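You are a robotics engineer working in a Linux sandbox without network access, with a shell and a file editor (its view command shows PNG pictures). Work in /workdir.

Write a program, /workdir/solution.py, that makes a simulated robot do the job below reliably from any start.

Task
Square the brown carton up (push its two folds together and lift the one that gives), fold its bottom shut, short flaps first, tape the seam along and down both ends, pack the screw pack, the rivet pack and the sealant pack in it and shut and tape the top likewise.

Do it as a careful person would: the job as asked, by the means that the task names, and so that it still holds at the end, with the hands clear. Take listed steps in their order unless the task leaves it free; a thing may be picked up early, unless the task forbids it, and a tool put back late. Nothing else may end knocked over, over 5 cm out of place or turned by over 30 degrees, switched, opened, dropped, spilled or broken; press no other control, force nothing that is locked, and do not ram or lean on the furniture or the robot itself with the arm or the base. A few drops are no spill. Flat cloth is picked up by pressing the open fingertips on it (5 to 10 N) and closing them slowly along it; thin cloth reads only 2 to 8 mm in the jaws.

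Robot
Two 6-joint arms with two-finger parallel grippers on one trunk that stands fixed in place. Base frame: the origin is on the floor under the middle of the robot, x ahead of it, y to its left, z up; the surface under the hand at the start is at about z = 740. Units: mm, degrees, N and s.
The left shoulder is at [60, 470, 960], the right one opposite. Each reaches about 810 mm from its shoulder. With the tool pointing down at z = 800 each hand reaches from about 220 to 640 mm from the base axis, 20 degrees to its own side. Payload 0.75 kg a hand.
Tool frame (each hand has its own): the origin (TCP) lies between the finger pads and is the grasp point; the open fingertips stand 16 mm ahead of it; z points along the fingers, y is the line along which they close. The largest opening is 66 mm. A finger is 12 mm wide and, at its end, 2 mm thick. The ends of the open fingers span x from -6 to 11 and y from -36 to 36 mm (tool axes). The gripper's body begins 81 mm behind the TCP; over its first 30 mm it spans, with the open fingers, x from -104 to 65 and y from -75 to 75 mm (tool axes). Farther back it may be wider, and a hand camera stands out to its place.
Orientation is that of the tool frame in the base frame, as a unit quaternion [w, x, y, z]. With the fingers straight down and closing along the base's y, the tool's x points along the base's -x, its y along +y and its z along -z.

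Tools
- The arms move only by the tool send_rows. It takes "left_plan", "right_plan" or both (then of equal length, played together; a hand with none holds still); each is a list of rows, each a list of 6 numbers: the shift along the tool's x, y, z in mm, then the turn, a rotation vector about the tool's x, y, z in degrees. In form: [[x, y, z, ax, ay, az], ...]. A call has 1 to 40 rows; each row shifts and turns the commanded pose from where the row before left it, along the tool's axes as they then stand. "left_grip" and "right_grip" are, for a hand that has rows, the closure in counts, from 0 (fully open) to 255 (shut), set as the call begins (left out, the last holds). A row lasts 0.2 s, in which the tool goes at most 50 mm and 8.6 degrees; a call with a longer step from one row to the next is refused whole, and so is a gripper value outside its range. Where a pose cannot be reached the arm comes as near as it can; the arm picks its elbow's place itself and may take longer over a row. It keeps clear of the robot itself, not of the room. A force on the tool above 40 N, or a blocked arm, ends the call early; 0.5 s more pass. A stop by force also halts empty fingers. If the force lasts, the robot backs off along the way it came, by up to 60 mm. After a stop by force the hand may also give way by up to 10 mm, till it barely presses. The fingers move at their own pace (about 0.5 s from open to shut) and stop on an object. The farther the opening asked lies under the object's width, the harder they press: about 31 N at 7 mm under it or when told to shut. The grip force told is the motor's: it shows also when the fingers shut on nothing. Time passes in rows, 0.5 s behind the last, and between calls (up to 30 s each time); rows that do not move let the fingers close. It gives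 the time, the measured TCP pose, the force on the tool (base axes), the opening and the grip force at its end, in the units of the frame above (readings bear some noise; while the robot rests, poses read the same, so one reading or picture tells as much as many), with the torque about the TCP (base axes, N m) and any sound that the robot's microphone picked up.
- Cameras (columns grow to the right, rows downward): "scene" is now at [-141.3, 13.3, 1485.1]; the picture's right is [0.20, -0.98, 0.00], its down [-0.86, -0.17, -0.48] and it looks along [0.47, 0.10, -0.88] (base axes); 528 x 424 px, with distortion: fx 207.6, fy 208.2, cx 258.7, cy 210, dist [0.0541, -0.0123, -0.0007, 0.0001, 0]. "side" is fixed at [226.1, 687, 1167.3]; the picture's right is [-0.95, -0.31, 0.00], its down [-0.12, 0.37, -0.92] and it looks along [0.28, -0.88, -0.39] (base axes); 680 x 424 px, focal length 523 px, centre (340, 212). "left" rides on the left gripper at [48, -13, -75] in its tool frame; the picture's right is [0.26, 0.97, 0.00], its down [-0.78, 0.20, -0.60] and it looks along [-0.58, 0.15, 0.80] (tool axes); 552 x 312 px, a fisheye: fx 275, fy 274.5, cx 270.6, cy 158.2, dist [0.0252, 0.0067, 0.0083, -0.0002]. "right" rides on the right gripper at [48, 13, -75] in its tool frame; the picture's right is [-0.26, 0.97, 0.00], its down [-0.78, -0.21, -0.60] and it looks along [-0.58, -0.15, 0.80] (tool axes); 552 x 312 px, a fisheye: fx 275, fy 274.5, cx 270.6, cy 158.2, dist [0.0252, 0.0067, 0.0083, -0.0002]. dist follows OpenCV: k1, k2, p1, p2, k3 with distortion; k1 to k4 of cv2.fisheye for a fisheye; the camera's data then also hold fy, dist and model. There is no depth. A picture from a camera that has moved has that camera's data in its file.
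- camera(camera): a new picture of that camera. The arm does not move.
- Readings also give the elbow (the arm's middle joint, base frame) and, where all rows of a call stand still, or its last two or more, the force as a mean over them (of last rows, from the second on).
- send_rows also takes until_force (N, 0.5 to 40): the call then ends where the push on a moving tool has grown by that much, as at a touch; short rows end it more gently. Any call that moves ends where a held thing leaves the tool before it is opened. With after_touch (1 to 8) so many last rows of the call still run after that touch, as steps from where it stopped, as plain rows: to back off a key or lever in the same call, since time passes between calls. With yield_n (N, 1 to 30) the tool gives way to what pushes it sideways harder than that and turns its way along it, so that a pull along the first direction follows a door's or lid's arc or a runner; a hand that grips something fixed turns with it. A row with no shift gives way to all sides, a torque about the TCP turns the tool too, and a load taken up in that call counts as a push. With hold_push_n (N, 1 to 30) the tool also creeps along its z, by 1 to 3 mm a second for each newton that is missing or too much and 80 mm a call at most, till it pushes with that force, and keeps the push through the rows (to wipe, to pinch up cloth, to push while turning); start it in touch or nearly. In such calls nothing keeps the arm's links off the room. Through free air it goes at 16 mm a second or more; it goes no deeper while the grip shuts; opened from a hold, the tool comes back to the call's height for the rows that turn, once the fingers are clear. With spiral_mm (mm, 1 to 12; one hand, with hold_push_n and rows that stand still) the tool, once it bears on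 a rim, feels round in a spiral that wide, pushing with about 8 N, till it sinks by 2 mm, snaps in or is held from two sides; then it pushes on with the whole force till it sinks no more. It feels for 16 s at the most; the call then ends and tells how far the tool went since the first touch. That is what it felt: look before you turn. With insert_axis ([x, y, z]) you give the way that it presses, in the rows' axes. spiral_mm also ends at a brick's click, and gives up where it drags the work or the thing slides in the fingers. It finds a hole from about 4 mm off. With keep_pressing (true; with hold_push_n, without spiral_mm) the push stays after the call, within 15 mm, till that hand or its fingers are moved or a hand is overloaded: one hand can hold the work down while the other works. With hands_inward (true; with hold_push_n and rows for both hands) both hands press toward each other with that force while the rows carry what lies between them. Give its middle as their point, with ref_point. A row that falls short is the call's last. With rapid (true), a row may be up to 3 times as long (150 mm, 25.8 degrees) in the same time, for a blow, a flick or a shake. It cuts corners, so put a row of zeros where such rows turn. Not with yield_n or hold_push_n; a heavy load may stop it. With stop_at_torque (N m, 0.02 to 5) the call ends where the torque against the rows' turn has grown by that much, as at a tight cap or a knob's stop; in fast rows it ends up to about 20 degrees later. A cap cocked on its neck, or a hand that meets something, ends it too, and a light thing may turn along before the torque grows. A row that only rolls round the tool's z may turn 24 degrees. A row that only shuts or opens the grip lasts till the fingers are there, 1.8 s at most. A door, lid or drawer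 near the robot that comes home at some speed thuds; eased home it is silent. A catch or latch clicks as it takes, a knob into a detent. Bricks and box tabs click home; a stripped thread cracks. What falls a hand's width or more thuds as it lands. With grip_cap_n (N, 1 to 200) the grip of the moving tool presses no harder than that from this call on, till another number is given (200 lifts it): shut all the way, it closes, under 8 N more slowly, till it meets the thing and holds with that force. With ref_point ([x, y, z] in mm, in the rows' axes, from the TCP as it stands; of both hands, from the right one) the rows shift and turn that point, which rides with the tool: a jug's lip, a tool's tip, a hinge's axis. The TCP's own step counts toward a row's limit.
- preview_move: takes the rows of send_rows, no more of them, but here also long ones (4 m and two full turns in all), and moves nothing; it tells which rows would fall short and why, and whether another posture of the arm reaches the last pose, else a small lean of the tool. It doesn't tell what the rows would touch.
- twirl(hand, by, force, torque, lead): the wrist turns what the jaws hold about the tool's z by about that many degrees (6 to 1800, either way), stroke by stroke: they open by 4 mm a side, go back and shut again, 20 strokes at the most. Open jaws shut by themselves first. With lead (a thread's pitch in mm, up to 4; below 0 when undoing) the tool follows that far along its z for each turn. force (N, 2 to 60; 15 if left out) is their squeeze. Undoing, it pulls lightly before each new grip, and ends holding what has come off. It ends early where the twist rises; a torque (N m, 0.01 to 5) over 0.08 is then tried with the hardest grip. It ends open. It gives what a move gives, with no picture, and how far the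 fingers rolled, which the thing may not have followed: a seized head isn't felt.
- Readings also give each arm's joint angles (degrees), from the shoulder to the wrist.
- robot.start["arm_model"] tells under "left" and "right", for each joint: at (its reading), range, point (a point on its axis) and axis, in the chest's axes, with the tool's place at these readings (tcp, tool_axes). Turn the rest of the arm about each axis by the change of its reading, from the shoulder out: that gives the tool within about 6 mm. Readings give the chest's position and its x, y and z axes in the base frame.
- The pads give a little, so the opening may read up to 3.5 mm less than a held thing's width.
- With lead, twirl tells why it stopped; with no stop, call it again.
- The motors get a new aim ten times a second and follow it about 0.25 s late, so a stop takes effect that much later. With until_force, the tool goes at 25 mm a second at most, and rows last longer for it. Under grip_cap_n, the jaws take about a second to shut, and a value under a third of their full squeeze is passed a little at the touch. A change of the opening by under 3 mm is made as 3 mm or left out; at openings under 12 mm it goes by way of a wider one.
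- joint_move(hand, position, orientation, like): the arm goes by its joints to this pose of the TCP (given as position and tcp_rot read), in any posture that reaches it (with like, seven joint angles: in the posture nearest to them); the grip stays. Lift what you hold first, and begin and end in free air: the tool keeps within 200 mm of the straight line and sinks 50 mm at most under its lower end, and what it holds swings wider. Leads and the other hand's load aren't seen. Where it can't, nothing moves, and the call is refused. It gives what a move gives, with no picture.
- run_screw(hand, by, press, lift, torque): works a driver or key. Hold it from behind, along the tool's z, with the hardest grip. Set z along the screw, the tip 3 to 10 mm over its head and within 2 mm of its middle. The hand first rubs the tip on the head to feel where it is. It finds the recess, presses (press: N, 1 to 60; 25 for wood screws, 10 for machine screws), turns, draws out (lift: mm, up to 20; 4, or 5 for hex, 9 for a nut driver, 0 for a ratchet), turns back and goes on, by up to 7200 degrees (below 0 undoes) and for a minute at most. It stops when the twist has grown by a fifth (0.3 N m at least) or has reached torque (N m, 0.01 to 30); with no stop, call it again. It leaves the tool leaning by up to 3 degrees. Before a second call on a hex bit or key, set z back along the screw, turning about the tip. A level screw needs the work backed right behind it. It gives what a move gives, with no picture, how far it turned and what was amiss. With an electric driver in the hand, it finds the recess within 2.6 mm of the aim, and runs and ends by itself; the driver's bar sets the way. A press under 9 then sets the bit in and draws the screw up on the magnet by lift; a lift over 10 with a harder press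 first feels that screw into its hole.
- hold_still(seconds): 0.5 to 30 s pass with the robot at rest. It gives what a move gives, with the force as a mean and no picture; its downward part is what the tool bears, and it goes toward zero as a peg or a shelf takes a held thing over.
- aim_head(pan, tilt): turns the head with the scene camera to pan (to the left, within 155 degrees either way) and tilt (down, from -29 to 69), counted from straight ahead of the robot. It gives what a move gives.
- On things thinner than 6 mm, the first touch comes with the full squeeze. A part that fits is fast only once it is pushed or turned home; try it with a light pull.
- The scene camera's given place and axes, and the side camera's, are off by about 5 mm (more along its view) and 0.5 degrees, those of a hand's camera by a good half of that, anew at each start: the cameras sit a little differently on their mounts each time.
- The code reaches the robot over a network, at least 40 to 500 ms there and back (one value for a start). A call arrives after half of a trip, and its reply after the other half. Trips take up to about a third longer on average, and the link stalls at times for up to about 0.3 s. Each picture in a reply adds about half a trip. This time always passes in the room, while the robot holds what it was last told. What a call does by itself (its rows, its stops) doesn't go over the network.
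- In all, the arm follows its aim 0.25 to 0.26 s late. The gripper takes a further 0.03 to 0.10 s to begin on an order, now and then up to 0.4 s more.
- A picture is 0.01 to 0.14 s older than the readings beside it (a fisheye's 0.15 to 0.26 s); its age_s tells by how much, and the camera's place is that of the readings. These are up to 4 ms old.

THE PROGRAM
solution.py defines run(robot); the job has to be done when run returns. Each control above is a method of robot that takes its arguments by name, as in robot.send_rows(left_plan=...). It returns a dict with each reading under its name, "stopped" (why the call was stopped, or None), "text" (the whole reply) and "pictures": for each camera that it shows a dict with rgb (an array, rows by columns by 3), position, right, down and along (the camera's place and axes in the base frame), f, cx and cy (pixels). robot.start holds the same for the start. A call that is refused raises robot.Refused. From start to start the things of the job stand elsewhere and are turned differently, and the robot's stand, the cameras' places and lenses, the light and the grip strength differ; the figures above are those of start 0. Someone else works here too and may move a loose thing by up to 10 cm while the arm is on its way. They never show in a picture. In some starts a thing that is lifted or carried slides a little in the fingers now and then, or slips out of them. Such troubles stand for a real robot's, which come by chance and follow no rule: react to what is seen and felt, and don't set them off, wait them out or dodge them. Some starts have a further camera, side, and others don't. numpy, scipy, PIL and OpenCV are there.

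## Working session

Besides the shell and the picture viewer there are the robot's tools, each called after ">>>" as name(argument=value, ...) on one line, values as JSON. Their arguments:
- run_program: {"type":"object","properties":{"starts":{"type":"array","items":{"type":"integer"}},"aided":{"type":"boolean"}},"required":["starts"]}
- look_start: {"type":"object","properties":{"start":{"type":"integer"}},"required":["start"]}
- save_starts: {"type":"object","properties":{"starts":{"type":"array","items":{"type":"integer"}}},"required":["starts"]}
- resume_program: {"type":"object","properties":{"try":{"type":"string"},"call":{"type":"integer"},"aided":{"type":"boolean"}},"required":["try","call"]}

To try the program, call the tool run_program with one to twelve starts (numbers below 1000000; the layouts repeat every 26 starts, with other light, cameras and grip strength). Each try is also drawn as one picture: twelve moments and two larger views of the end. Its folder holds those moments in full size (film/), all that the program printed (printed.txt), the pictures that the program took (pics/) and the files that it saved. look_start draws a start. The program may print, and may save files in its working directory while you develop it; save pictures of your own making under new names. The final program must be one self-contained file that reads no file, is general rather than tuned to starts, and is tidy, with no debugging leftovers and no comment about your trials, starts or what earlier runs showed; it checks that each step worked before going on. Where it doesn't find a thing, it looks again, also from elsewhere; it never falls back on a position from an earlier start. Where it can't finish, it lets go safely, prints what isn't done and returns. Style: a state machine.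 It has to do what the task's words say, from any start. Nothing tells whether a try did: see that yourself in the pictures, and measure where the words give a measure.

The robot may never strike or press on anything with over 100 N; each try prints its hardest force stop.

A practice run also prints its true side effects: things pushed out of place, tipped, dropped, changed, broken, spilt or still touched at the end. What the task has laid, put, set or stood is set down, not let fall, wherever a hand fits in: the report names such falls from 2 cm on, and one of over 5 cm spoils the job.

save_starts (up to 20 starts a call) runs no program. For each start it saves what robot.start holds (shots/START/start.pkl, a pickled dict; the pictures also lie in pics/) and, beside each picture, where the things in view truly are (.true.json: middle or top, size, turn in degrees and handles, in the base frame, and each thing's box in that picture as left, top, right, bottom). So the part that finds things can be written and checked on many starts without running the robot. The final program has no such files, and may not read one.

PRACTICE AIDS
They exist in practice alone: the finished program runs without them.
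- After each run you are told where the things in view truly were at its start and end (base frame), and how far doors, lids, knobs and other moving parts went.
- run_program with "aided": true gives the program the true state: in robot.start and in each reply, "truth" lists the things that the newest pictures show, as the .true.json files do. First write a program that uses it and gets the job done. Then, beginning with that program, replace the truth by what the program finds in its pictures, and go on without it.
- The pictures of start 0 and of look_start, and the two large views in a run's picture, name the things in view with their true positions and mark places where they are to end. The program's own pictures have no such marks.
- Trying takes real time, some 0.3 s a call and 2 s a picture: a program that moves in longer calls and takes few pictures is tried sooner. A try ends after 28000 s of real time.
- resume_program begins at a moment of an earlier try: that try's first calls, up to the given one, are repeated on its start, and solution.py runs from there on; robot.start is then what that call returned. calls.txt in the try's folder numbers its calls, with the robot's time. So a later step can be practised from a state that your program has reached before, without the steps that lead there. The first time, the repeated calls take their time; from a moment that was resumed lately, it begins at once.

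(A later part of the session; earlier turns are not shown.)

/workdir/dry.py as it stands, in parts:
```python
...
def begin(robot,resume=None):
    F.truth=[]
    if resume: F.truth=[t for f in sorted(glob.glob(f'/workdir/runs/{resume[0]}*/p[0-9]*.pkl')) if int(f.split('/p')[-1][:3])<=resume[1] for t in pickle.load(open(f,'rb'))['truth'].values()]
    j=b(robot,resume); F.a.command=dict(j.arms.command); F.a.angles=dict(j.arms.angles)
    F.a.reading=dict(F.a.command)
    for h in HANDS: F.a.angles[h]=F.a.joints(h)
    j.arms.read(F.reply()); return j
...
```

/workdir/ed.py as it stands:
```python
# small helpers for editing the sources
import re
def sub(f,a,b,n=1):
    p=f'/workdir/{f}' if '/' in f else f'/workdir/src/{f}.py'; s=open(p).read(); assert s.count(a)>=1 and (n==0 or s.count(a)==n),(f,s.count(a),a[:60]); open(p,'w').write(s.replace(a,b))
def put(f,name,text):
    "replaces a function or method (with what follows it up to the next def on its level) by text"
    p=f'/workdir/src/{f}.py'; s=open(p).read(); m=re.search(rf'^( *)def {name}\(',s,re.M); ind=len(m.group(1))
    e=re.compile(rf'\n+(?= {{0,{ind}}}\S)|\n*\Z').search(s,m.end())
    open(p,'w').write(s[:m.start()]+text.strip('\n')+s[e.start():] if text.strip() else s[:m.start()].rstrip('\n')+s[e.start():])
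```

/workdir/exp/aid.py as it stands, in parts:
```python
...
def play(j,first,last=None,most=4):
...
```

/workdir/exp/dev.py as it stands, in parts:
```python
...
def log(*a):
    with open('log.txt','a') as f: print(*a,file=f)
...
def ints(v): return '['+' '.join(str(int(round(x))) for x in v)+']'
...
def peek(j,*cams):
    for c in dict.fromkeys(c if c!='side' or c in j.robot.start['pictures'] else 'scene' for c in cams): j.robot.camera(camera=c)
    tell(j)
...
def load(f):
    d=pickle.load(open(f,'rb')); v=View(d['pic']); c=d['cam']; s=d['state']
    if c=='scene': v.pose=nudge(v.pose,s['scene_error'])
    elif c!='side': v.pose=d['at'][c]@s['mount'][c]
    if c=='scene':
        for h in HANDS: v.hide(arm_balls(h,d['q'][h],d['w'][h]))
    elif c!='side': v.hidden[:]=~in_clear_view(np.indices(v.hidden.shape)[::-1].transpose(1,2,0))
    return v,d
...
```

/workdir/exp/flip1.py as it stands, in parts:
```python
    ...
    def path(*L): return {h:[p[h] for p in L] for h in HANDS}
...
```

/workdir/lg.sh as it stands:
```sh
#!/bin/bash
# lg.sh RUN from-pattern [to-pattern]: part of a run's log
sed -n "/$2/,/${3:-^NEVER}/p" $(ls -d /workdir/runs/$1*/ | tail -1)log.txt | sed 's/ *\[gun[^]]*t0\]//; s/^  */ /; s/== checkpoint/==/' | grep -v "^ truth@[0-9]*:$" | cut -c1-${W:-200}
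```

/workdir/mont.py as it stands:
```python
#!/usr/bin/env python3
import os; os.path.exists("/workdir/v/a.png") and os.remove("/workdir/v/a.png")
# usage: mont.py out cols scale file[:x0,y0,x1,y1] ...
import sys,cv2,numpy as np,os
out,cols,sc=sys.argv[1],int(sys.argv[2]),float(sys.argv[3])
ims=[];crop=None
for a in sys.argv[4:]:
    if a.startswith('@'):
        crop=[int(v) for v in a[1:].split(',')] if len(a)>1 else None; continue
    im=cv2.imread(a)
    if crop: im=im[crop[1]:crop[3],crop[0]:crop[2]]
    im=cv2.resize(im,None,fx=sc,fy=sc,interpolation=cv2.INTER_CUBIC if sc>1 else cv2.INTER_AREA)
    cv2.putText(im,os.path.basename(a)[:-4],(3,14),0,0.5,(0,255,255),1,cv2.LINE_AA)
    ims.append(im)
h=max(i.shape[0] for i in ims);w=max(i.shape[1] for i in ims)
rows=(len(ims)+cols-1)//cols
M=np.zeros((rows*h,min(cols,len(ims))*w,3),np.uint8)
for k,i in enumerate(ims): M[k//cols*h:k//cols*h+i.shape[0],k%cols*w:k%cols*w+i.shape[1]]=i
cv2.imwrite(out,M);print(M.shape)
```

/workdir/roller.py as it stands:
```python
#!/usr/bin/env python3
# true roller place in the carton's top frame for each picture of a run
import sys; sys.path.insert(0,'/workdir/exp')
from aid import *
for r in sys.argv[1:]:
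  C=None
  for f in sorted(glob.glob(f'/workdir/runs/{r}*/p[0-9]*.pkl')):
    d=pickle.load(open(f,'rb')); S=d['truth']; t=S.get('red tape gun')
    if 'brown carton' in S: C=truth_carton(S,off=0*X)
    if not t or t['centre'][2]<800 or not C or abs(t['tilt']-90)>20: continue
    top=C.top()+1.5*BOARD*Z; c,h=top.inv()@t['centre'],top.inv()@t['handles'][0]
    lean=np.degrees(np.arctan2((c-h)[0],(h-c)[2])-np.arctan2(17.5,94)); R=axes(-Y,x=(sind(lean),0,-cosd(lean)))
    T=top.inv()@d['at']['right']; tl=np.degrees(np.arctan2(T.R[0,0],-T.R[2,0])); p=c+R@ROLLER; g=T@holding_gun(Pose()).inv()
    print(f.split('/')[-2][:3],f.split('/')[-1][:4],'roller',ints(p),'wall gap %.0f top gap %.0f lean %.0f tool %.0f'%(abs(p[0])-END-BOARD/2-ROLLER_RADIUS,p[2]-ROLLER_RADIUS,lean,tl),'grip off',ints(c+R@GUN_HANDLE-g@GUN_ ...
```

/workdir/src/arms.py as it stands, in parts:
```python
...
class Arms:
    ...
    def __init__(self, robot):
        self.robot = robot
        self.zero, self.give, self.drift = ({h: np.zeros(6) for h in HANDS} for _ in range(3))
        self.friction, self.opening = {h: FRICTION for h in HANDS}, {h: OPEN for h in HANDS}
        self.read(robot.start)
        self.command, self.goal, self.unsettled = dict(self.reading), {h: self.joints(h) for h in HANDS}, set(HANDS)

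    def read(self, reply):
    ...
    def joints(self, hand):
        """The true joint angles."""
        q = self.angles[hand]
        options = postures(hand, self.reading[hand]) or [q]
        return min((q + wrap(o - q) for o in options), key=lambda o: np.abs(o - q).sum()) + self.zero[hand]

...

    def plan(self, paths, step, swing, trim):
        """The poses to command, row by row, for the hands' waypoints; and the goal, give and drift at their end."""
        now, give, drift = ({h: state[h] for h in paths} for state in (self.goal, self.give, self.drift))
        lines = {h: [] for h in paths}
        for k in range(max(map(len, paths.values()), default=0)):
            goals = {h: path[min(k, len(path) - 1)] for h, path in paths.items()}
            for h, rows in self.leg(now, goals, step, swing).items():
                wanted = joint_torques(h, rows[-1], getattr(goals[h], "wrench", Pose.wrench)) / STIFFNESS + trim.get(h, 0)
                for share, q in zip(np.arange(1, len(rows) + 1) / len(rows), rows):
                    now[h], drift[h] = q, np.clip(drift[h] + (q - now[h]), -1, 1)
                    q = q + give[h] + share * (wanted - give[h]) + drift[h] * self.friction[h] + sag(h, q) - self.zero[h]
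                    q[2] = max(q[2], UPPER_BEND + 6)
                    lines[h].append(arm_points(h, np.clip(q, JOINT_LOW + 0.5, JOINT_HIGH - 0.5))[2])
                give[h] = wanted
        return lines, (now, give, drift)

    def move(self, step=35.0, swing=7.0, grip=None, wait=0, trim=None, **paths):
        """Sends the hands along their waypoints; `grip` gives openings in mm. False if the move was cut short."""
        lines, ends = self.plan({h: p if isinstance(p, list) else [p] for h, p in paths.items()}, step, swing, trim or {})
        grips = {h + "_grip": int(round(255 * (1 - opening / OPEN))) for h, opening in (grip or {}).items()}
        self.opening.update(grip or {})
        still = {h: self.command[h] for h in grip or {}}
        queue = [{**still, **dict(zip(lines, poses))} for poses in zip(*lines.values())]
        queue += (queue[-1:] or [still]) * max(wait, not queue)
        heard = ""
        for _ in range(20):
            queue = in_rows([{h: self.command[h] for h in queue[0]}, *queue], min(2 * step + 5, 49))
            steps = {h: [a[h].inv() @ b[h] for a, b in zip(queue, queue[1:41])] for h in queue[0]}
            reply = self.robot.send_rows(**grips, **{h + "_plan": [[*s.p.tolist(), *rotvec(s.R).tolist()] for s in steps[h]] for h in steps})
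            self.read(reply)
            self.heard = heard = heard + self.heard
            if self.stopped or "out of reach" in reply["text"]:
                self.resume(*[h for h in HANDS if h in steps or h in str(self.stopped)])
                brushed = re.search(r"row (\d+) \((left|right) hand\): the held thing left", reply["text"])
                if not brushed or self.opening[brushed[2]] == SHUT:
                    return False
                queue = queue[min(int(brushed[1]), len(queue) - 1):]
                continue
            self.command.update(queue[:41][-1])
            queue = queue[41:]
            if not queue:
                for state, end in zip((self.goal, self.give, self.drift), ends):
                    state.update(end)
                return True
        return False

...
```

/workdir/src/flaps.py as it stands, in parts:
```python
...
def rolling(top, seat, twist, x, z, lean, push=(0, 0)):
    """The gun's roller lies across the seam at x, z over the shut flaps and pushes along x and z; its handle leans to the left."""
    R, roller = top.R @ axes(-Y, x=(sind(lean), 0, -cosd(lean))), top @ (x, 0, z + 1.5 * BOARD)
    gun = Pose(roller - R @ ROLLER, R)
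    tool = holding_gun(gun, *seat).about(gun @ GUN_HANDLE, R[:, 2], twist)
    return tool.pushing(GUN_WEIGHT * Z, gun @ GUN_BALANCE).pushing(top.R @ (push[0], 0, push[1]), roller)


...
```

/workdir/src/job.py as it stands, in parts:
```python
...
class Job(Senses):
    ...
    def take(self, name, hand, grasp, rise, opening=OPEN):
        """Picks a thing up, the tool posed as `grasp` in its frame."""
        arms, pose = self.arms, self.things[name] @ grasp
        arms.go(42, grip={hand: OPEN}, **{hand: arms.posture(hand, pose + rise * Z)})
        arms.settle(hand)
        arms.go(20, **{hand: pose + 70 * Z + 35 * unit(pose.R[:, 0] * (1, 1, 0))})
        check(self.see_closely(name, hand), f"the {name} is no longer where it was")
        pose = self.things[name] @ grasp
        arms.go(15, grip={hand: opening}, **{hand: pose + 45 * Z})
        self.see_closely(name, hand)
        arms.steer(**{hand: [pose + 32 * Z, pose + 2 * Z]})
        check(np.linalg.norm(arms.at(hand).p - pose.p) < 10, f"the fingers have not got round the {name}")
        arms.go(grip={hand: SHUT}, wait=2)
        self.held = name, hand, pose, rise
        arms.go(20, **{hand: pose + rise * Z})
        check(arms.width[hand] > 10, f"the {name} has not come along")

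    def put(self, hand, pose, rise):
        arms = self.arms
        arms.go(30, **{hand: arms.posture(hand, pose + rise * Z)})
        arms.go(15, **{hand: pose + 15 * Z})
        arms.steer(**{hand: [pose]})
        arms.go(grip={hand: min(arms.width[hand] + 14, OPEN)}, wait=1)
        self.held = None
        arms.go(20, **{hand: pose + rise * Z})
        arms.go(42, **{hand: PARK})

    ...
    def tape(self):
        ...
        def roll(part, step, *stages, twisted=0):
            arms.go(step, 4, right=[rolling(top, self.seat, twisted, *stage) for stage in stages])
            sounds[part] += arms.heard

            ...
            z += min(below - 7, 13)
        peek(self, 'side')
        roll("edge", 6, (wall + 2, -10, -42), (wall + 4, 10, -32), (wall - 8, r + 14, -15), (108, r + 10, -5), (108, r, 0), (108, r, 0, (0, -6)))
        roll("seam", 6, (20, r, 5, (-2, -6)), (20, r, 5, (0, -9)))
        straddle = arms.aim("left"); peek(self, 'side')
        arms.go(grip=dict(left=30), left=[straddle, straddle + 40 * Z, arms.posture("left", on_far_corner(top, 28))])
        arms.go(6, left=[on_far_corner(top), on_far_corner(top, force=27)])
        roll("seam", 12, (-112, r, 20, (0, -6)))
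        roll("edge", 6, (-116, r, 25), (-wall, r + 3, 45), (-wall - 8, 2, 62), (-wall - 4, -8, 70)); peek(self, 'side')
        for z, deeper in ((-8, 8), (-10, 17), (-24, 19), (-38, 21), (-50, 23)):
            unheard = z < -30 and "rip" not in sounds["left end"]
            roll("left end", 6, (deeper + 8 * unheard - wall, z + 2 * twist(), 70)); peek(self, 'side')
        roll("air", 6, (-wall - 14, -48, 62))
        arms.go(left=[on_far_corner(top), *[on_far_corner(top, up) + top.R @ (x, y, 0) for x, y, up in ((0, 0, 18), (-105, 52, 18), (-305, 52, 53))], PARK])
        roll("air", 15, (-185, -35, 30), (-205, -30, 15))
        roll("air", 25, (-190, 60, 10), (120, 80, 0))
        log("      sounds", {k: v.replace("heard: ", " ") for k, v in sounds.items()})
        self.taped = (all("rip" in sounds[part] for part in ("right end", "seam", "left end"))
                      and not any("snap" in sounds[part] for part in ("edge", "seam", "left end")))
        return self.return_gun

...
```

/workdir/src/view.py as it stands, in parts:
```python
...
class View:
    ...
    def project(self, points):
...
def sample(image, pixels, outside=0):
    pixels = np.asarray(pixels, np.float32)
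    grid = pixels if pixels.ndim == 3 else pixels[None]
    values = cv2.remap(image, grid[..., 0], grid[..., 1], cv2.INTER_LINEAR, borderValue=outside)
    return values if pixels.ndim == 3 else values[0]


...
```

View /workdir/v/a.png

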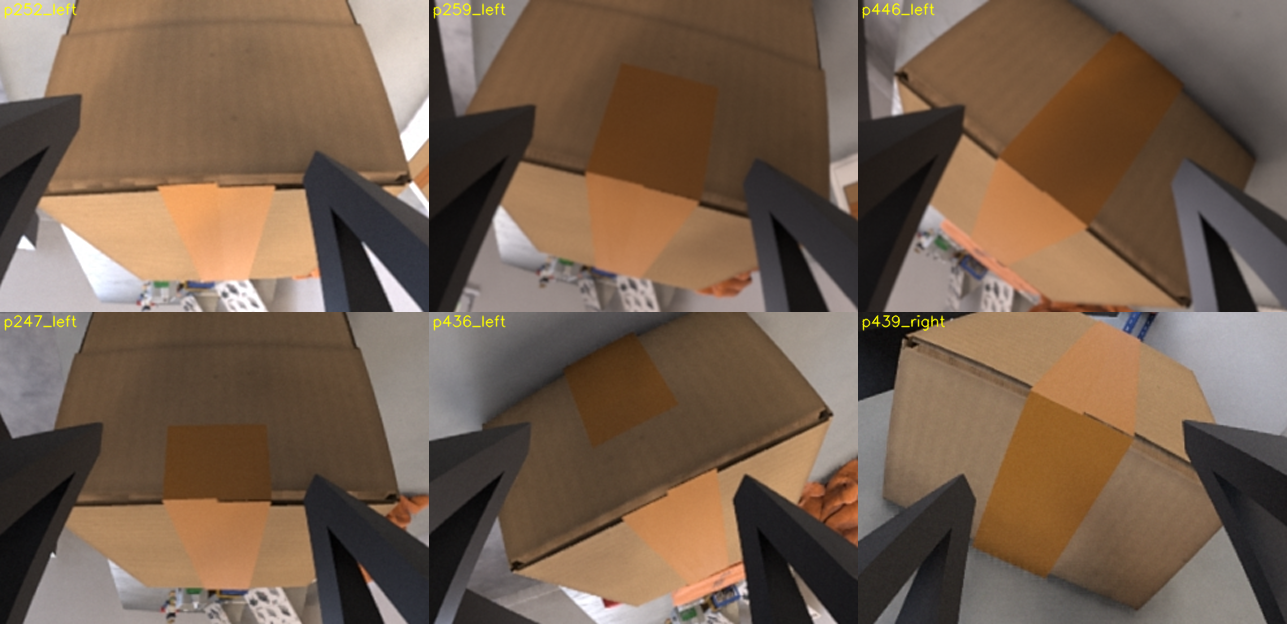

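```bash
cd /workdir && python3 - <<'E'
from ed import *
put('arms','steer','''
    def steer(self, hand, *poses):
        """Takes a hand through close waypoints, one call each: by what it has fallen short is added to the next command."""
        for pose in poses:
            trim = np.clip(self.trim.get(hand, 0) + self.goal[hand] - self.joints(hand), -MOST_TRIM, MOST_TRIM)
            self.go(12, 5, trim={hand: trim}, **{hand: pose})
''')
sub('arms','''        lines, ends = self.plan({h: p if isinstance(p, list) else [p] for h, p in paths.items()}, step, swing, trim or {})
''','''        self.trim = trim or {}
        lines, ends = self.plan({h: p if isinstance(p, list) else [p] for h, p in paths.items()}, step, swing)
''')
sub('arms','def plan(self, paths, step, swing, trim):','def plan(self, paths, step, swing):')
sub('arms','/ STIFFNESS + trim.get(h, 0)','/ STIFFNESS + self.trim.get(h, 0)')
sub('arms','self.friction, self.opening = {h: FRICTION for h in HANDS}, {h: OPEN for h in HANDS}','self.friction, self.opening, self.trim = {h: FRICTION for h in HANDS}, {h: OPEN for h in HANDS}, {}')
sub('job','arms.steer(**{hand: [pose + 32 * Z, pose + 2 * Z]})','arms.steer(hand, pose + 32 * Z, pose + 2 * Z)')
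sub('job','arms.steer(**{hand: [pose]})','arms.steer(hand, pose)')
s=open('src/job.py').read()
a=s.index('        roll("edge", 6, (-116, r, 25)'); b=s.index('        roll("air", 6, (-wall - 14')
s=s[:a]+'''        roll("edge", 6, (-116, r, 25), (-wall, r + 3, 45), (-wall - 8, 2, 62), (-wall - 10, -24, 70), (-wall, -24, 70)); peek(self, 'side')
        z, twisted = -24, 0
        while z > -60 and twisted < 22:
            arms.steer("right", rolling(top, self.seat, twisted, 2 - wall, z, 70, (3, 0))); peek(self, 'side')
            sounds["left end"] += arms.heard
            twisted += 2 * (z == -24 or "rip" not in arms.heard)
            z -= 8 * ("rip" in sounds["left end"])
'''+s[b:]
open('src/job.py','w').write(s)
E
cat > res.sh <<'E'
#!/bin/bash
# res.sh RUN CALL first [last]
cat > /workdir/solution.py <<X
import sys; sys.path.insert(0,'/workdir/exp')
from aid import *
def run(robot):
    j=begin(robot,('$1',$2))
    ${PRE:-pass}
    play(j,'$3'${4:+,'$4'})
X
E
chmod +x res.sh; ./res.sh 086_start31 211 tape check_seam; cat solution.py | tail -2; ./dry.py
```

```text
    pass
    play(j,'tape','check_seam')
dry ok, time 101
```

```bash
cd /workdir && sed -n 209,213p runs/086_start31/calls.txt | cut -c1-150
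```

```text
209 470.8 s hold_still
210 471.1 s camera
211 472.7 s hold_still
212 476.5 s send_rows
213 478.4 s send_rows
```

```bash
cd /workdir && cat >> exp/aid.py <<'E'
def among(robot,*cases):
    "resumes the case (run, call, first[, last]) whose time fits"
    def clock(c): return next(float(l.split()[1]) for l in open(glob.glob(f'/workdir/runs/{c[0]}*/calls.txt')[0]) if l.split()[0]==str(c[1]))
    c=cases[0] if robot.__class__.__name__=='Fake' else min(cases,key=lambda c:abs(clock(c)-robot.start['clock']))
    log('case',c); j=begin(robot,c[:2]); play(j,*c[2:]); return j
E
cat > res.sh <<'E'
#!/bin/bash
# res.sh RUN:CALL:first[:last] ...
python3 - "$@" <<'X'
import sys
C=[tuple(int(x) if k==1 else x for k,x in enumerate(a.split(':'))) for a in sys.argv[1:]]
open('/workdir/solution.py','w').write(f"import sys; sys.path.insert(0,'/workdir/exp')\nfrom aid import *\ndef run(robot):\n    among(robot,*{C})\n")
X
E
./res.sh 086_start29:395:tape:check_seam 086_start31:211:tape:check_seam 086_start34:406:tape:check_seam; ./dry.py
```

```text
t44 !! right table 13 lowest 818
t45 !! right table 13 lowest 817
t46 !! right table 11 lowest 809
dry ok, time 101
```

>>> resume_program(try="086_start31", call=211, aided=true)

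```text
start 31: the program ran to its end; ended at 592 s after 48 calls; force stops 0; side effects: parcel screws is still touched; parcel rivets is still touched; parcel sealant is still touched; picture: runs/087_start31/film.png
truly, at the start (base frame, mm): brown carton middle [507.0, -209.0, 742.0], turned -95.0 degrees; screw pack middle [311.0, 74.0, 760.0], turned 59.0 degrees; brown carton inside top [462.0, -205.0, 828.0], turned -95.0 degrees; rivet pack middle [382.0, 189.0, 758.0], turned -88.0 degrees; sealant pack middle [483.0, 64.0, 757.0], turned -86.0 degrees; brown carton left bottom flap middle [420.0, -166.0, 749.0], turned to 0.0 degrees (shut 90.0, open 0.0); brown carton front bottom flap middle [413.0, -201.0, 742.0], turned to 0.0 degrees (shut 90.0, open 0.0); brown carton left wall middle [510.0, -174.0, 749.0], turned to 2.0 degrees (shut 90.0, open 0.0); brown carton back bottom flap middle [399.0, -370.0, 752.0], turned to 0.0 degrees (shut 90.0, open 0.0); brown carton back wall middle [493.0, -378.0, 752.0], turned to 178.0 degrees (shut 90.0, open 0.0); brown carton right bottom flap middle [400.0, -406.0, 745.0], turned to -0.0 degrees (shut 90.0, open 0.0); brown carton left top flap middle [599.0, -181.0, 749.0], turned to 0.0 degrees (shut 90.0, open 0.0); brown carton front top flap middle [600.0, -216.0, 742.0], turned to 0.0 degrees (shut 90.0, open 0.0); brown carton back top flap middle [586.0, -386.0, 752.0], turned to 0.0 degrees (shut 90.0, open 0.0); carton leaflet middle [744.0, -62.0, 873.0], turned -72.0 degrees; red tape gun middle [459.0, -568.0, 769.0], turned 3.0 degrees
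truly, at the end (base frame, mm): brown carton middle [335.0, -198.0, 876.0], turned -73.0 degrees; screw pack middle [84.0, -90.0, 853.0], turned 90.0 degrees; brown carton inside top [418.0, -172.0, 921.0], turned -73.0 degrees; rivet pack middle [83.0, -1.0, 851.0], turned -90.0 degrees; sealant pack middle [79.0, 89.0, 850.0], turned -90.0 degrees; brown carton right bottom flap middle [442.0, -249.0, 923.0], turned to 90.0 degrees (shut 90.0, open 0.0); brown carton right wall middle [454.0, -291.0, 876.0], turned to 88.5 degrees (shut 90.0, open 0.0); brown carton front bottom flap middle [376.0, -185.0, 927.0], turned to 90.2 degrees (shut 90.0, open 0.0); brown carton back bottom flap middle [461.0, -163.0, 927.0], turned to 90.3 degrees (shut 90.0, open 0.0); red tape gun middle [461.0, -571.0, 769.0], turned 2.0 degrees; brown carton right top flap middle [454.0, -290.0, 787.0], turned to 0.2 degrees (shut 90.0, open 0.0); brown carton left bottom flap middle [394.0, -99.0, 923.0], turned to 90.0 degrees (shut 90.0, open 0.0)
truly, parts that move: brown carton left bottom flap turns from 90 (shut) to 0 (open) degrees: 0 at the start, 0 to 92.8 on the way, 90 at the end; brown carton front bottom flap turns from 90 (shut) to 0 (open) degrees: 0 at the start, -0.7 to 90.3 on the way, 90.2 at the end; brown carton left wall turns from 90 (shut) to 0 (open) degrees: 2 at the start, 2 to 90.8 on the way, 88.5 at the end; brown carton back bottom flap turns from 90 (shut) to 0 (open) degrees: 0 at the start, -7.6 to 90.3 on the way, 90.3 at the end; brown carton back wall turns from 90 (shut) to 0 (open) degrees: 178 at the start, 89.2 to 178 on the way, 91.5 at the end; brown carton right bottom flap turns from 90 (shut) to 0 (open) degrees: -0 at the start, -0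 to 110.4 on the way, 90 at the end; brown carton left top flap turns from 90 (shut) to 0 (open) degrees: 0 at the start, -0.1 to 0 on the way, -0.1 at the end; brown carton front top flap turns from 90 (shut) to 0 (open) degrees: 0 at the start, -1.9 to 1.7 on the way, -1 at the end
```

```bash
cd /workdir && W=150 ./lg.sh 087_start31 '^#226' 'after tape' | grep -v truth; ./roller.py 087_start31 | cut -c5-
```

```text
p219 roller [135 3 -14] wall gap -1 top gap -27 lean -41 tool -53 grip off [-2 7 -1] w25 carton off [-3 -5]
p222 roller [14 3 12] wall gap -122 top gap -1 lean 5 tool 5 grip off [-3 9 -6] w22 carton off [-3 -5]
p228 roller [-138 0 -36] wall gap 2 top gap -49 lean 70 tool 70 grip off [2 8 -7] w22 carton off [-3 -7]
p230 roller [-136 3 -35] wall gap -0 top gap -47 lean 69 tool 70 grip off [2 8 -8] w22 carton off [-3 -7]
p232 roller [-136 2 -37] wall gap -0 top gap -49 lean 68 tool 72 grip off [2 7 -7] w22 carton off [-3 -7]
p234 roller [-137 2 -50] wall gap 1 top gap -62 lean 69 tool 74 grip off [3 8 -7] w23 carton off [-4 -7]
p236 roller [-136 2 -58] wall gap 0 top gap -71 lean 70 tool 75 grip off [3 7 -7] w23 carton off [-4 -7]
p238 roller [-137 2 -61] wall gap 1 top gap -74 lean 70 tool 75 grip off [3 8 -7] w23 carton off [-4 -7]
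p246 roller [296 -26 15] wall gap 160 top gap 2 lean -5 tool -1 grip off [-2 -3 -5] w22 carton off [-4 -7]
```

```bash
cd /workdir && W=150 ./lg.sh 087_start31 '^#225' 'after tape' | grep -v truth
```

```text
#225 t510 R[364 -40 1131] e[2 -3 5] a1 F[-1 -6 4] w22 heard: rip, rip
#227 t520 R[316 111 993] e[-2 1 -6] a0 F[2 10 -6] w22
#229 t521 R[320 108 998] e[2 -1 -1] a0 F[1 11 -7] w22 heard: rip
#231 t522 R[320 106 999] e[2 -2 8] a0 F[-1 0 -4] w22
#233 t524 R[319 108 984] e[0 -1 1] a0 F[-1 -4 -4] w23 heard: rip
#235 t526 R[319 109 972] e[1 0 -3] a1 F[-2 -5 -1] w23
#237 t527 R[319 110 969] e[0 1 3] a1 F[-1 0 -2] w23
#239 t529 R[321 107 987] e[4 -2 -9] a1 F[0 0 -8] w23
#240 t537 L[372 469 1175] e[-2 -1 0] a0 F[-1 0 -2] w30
#241 t541 R[343 36 1080] e[3 0 -5] a0 F[2 9 -4] w23 heard: snap
#242 t545 R[451 -324 1195] e[3 -2 2] a1 F[5 2 -3] w22
 sounds {'air': ' snap', 'right end': ' rip rip rip', 'edge': ' rip', 'seam': ' rip, rip, rip rip, rip', 'left end': ' rip rip'}
== 243 after tape
```

```bash
cd /workdir && python3 - <<'E'
from ed import *
sub('job','(-wall - 10, -24, 70), (-wall, -24, 70))','(-wall - 10, -18, 70), (-wall, -18, 70))')
sub('job','z, twisted = -24, 0','z, twisted = -18, 0')
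sub('job','while z > -60','while z > -55')
sub('job','z == -24 or','z == -18 or')
E
```

```text
(no output)
```

>>> resume_program(try="086_start29", call=395, aided=true)

```text
start 29: the program ran to its end; ended at 919 s after 49 calls; force stops 0; side effects: none; picture: runs/088_start29/film.png
truly, at the start (base frame, mm): screw pack middle [387.0, 134.0, 760.0], turned -93.0 degrees; brown carton inside top [451.0, -110.0, 828.0], turned -120.0 degrees; rivet pack middle [421.0, 228.0, 758.0], turned -92.0 degrees; sealant pack middle [520.0, 119.0, 757.0], turned 143.0 degrees; brown carton left bottom flap middle [429.0, -57.0, 749.0], turned to 0.0 degrees (shut 90.0, open 0.0); brown carton front bottom flap middle [408.0, -86.0, 742.0], turned to 0.0 degrees (shut 90.0, open 0.0); brown carton back bottom flap middle [323.0, -233.0, 752.0], turned to 0.0 degrees (shut 90.0, open 0.0); brown carton left wall middle [507.0, -102.0, 749.0], turned to 2.0 degrees (shut 90.0, open 0.0); brown carton back wall middle [405.0, -280.0, 752.0], turned to 178.0 degrees (shut 90.0, open 0.0); brown carton left top flap middle [585.0, -147.0, 749.0], turned to 0.0 degrees (shut 90.0, open 0.0); brown carton front top flap middle [571.0, -179.0, 742.0], turned to 0.0 degrees (shut 90.0, open 0.0); brown carton back top flap middle [486.0, -326.0, 752.0], turned to 0.0 degrees (shut 90.0, open 0.0)
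truly, at the end (base frame, mm): brown carton middle [485.0, -134.0, 792.0], turned -75.0 degrees; screw pack middle [427.0, -102.0, 767.0], turned 18.0 degrees; rivet pack middle [448.0, -211.0, 765.0], turned -164.0 degrees; sealant pack middle [367.0, -169.0, 764.0], turned -165.0 degrees; brown carton right top flap middle [421.0, -235.0, 839.0], turned to 90.0 degrees (shut 90.0, open 0.0); red tape gun middle [454.0, -525.0, 769.0], turned 7.0 degrees; brown carton right wall middle [433.0, -276.0, 792.0], turned to 88.5 degrees (shut 90.0, open 0.0); brown carton back top flap middle [360.0, -172.0, 843.0], turned to 90.2 degrees (shut 90.0, open 0.0)
truly, parts that move: brown carton left bottom flap turns from 90 (shut) to 0 (open) degrees: 0 at the start, 0 to 94.1 on the way, 89.7 at the end; brown carton front bottom flap turns from 90 (shut) to 0 (open) degrees: 0 at the start, -1.2 to 90.3 on the way, 90 at the end; brown carton back bottom flap turns from 90 (shut) to 0 (open) degrees: 0 at the start, -8 to 90.3 on the way, 90 at the end; brown carton left wall turns from 90 (shut) to 0 (open) degrees: 2 at the start, 2 to 90.9 on the way, 88.5 at the end; brown carton back wall turns from 90 (shut) to 0 (open) degrees: 178 at the start, 89.1 to 178 on the way, 91.5 at the end; brown carton left top flap turns from 90 (shut) to 0 (open) degrees: 0 at the start, -0.2 to 106.1 on the way, 90 at the end; brown carton front top flap turns from 90 (shut) to 0 (open) degrees: 0 at the start, -1.3 to 90.3 on the way, 90.3 at the end; brown carton back top flap turns from 90 (shut) to 0 (open) degrees: 0 at the start, -3.6 to 90.3 on the way, 90.2 at the end
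```

```bash
cd /workdir && W=150 ./lg.sh 088_start29 '^-- tape' 'after tape' | grep -v truth; ./roller.py 088_start29 | cut -c5-
```

```text
-- tape
#396 t814 R[474 -469 906] e[0 0 0] a0 F[-2 0 0] w22
#397 t816 R[465 -442 902] e[-1 -1 -4] a1 F[3 -4 -4] w22
#398 t817 R[464 -438 902] e[-3 2 -4] a1 F[3 -5 -5] w22 heard: rip, snap, rip
 below 53
#399 t818 R[464 -433 918] e[-3 7 -1] a1 F[3 -5 -10] w23 heard: snap, rip
 below 40
#400 t819 R[464 -434 931] e[-3 6 -1] a1 F[4 -4 -11] w24 heard: rip
 below 27
#401 t820 R[465 -435 944] e[-2 5 -1] a1 F[5 -5 -10] w25
 below 13
#402 t821 R[465 -435 950] e[-2 5 -1] a1 F[4 -5 -11] w26 heard: rip
 below 9
#404 t830 R[430 -296 1047] e[2 1 6] a1 F[0 -3 6] w22 heard: rip
#405 t834 R[400 -193 1049] e[-1 3 6] a1 F[-1 -3 8] w22 heard: rip, rip, rip
#407 t838 L[438 -38 896] e[3 0 8] a1 F[-6 5 1] w30
#408 t840 L[435 -36 858] e[0 2 -2] a0 F[-2 1 26] w30
#409 t844 R[354 -20 1047] e[0 1 6] a1 F[-1 -6 5] w22 heard: rip, rip, rip
#410 t853 R[308 130 916] e[-6 3 -5] a1 F[1 13 -10] w22
#412 t854 R[309 126 922] e[-5 1 2] a1 F[-1 14 -8] w22
#414 t855 R[312 125 923] e[-2 0 3] a0 F[-2 1 -5] w23 heard: rip
#416 t856 R[314 126 920] e[-1 1 8] a1 F[-2 -4 -1] w23
#418 t857 R[315 126 900] e[0 1 -5] a0 F[-3 -4 -1] w24 heard: rip, snap, rip
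#420 t858 R[316 126 899] e[1 1 2] a0 F[-3 -1 -1] w24
#422 t859 R[315 126 891] e[1 1 3] a1 F[-2 0 -1] w25
#424 t860 R[311 128 909] e[-3 2 -3] a1 F[1 6 -9] w25
#425 t868 L[373 471 1178] e[-1 1 3] a1 F[0 -1 -3] w30
#426 t872 R[334 54 997] e[0 1 -3] a0 F[2 10 -8] w24 heard: snap
#427 t876 R[429 -309 1110] e[-2 -1 1] a1 F[4 3 -5] w22
 sounds {'air': ' snap', 'right end': ' rip, snap, rip snap, rip rip rip', 'edge': ' rip', 'seam': ' rip, rip, rip rip, rip, rip', 'left end': ' rip r
== 428 after tape
```

```bash
cd /workdir && ls runs/088_start29/*.png | xargs -n1 basename | tr '\n' ' '; ./mont.py v/a.png 2 1 runs/087_start31/p253_left.png runs/087_start31/p256_right.png runs/088_start29/p438_left.png runs/088_start29/p441_right.png
```

```text
film.png p403_scene.png p406_scene.png p411_scene.png p413_scene.png p415_scene.png p417_scene.png p419_scene.png p421_scene.png p423_scene.png p431_right.png p438_left.png p441_right.png p443_scene.png (624, 1104, 3)
```

View /workdir/v/a.png

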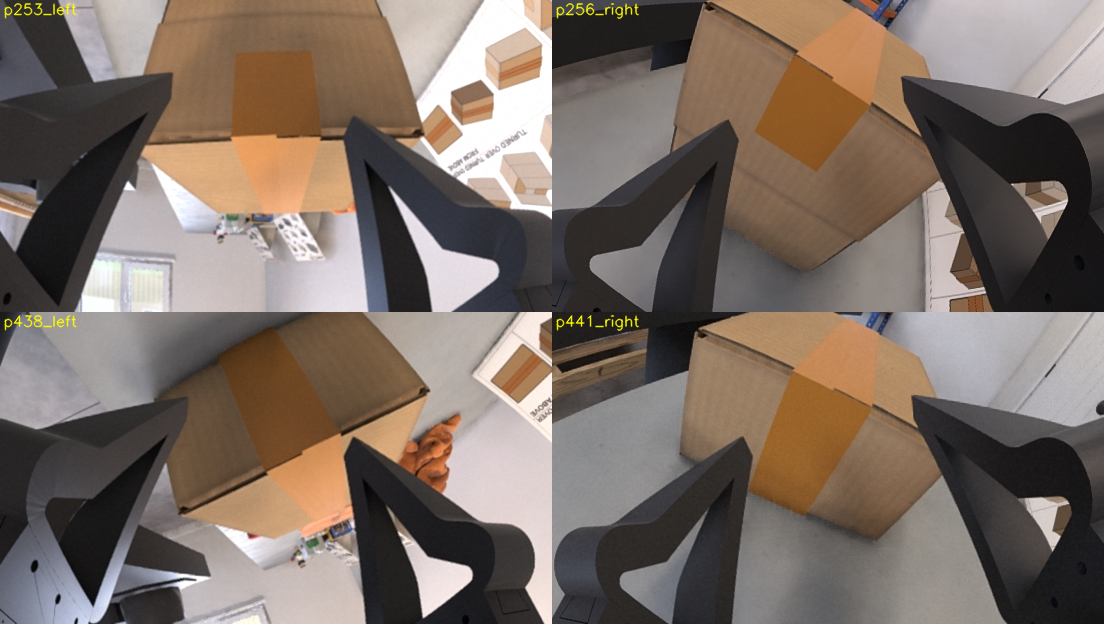

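```bash
cd /workdir && cat > exp/evaltape.py <<'E'
import sys; sys.path.insert(0,'/workdir/exp')
from aid import *
np.set_printoptions(precision=2)
for f in sorted(sum((glob.glob(f'/workdir/runs/{r}*/p[0-9]*_[lr]*.pkl') for r in sys.argv[1:]),[])):
    v,d=load(f); c=d['state']['carton']; h=d['cam']
    if c is None or c.upper[2]<80 or d['w'][h]<60 or np.linalg.norm(v.pose.p-c.top().p)>290: continue
    top,s=c.top(),OWN_SIDE[h]; o=''
    for path in ([(s*x,2*BOARD) for x in (0,35,70,100)],[(s*(END+2),-z) for z in (10,20,30,40,50)]):
        b=sample(v.brown,v.project(top@[[(x,y,z) for y in range(-75,76,5)] for x,z in path])); side=np.r_[b[:,:7].ravel(),b[:,-7:].ravel()]; ref=np.median(side[side>.11])
        o+=f' ref {ref:.2f} '+ints(100*(np.median(b[:,11:20],1)/ref-1))
    print(f[14:17],f[23:-4],o)
E
python3 exp/evaltape.py 086 087 088 | awk 'NR<=8 || NR>12' | head -40
```

```text
086 29/p247_left  ref 0.36 [25 29 39 53] ref 0.33 [109 108 111 -10 -8]
086 29/p250_right  ref 0.39 [23 27 31 36] ref 0.30 [217 213 211 208 206]
086 29/p436_left  ref 0.34 [38 48 57 66] ref 0.37 [-6 -6 -6 101 100]
086 29/p439_right  ref 0.37 [31 36 45 48] ref 0.29 [209 210 205 201 195]
086 29/p515_left  ref 0.34 [39 47 57 65] ref 0.37 [-3 -5 -5 102 104]
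086 29/p518_right  ref 0.37 [34 40 45 48] ref 0.30 [204 201 197 196 190]
086 29/p594_left  ref 0.34 [39 48 56 66] ref 0.37 [90 88 93 93 93]
086 29/p597_right  ref 0.37 [34 44 46 49] ref 0.30 [200 198 194 189 188]
086 31/p252_left  ref 0.37 [20 25 33 53] ref 0.36 [-4 -5 -6 -7 -8]
086 31/p255_right  ref 0.38 [28 32 32 36] ref 0.30 [210 214 213 211 214]
086 31/p331_left  ref 0.37 [21 26 35 53] ref 0.37 [-5 -6 -7 -8 -8]
086 31/p334_right  ref 0.39 [28 29 33 35] ref 0.30 [208 213 211 213 213]
086 31/p410_left  ref 0.37 [23 27 34 42] ref 0.37 [-5 -5 -5 -3 -4]
086 31/p413_right  ref 0.39 [28 31 34 36] ref 0.30 [216 213 212 213 215]
086 31/p489_left  ref 0.37 [19 26 33 42] ref 0.37 [-7 -6 -3 -4 -4]
086 31/p492_right  ref 0.39 [35 35 34 38] ref 0.30 [213 209 206 207 208]
086 31/p568_left  ref 0.36 [22 30 35 48] ref 0.38 [-12 -9 -7 -4 -4]
086 31/p571_right  ref 0.40 [22 24 24 25] ref 0.28 [215 212 210 209 210]
086 34/p259_left  ref 0.35 [36 44 55 63] ref 0.39 [97 97 96 95 88]
086 34/p262_right  ref 0.35 [40 38 35 31] ref 0.32 [191 189 188 187 194]
086 34/p446_left  ref 0.35 [42 51 61 68] ref 0.38 [100 102 101 103 113]
086 34/p449_right  ref 0.35 [36 43 45 51] ref 0.32 [185 189 186 186 185]
086 34/p524_left  ref 0.35 [42 51 61 67] ref 0.38 [98 99 103 102 113]
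086 34/p527_right  ref 0.35 [36 42 44 51] ref 0.32 [188 188 188 187 184]
086 34/p613_left  ref 0.34 [40 48 53 59] ref 0.38 [84 88 93 99 106]
086 34/p616_right  ref 0.35 [47 52 55 51] ref 0.32 [185 189 188 184 180]
086 34/p691_left  ref 0.34 [38 49 54 61] ref 0.38 [84 89 93 101 106]
086 34/p694_right  ref 0.35 [48 49 55 51] ref 0.32 [184 182 182 180 179]
086 35/p247_left  ref 0.36 [28 32 37 54] ref 0.36 [124 121 114 109 108]
086 35/p250_right  ref 0.38 [31 31 34 40] ref 0.33 [181 185 185 186 183]
087 31/p253_left  ref 0.37 [22 29 42 60] ref 0.37 [101 96 91 93 87]
087 31/p256_right  ref 0.38 [31 31 34 37] ref 0.30 [215 216 214 213 215]
088 29/p438_left  ref 0.34 [35 44 54 62] ref 0.36 [91 94 96 98 98]
088 29/p441_right  ref 0.37 [31 37 43 46] ref 0.29 [206 202 204 197 194]
```

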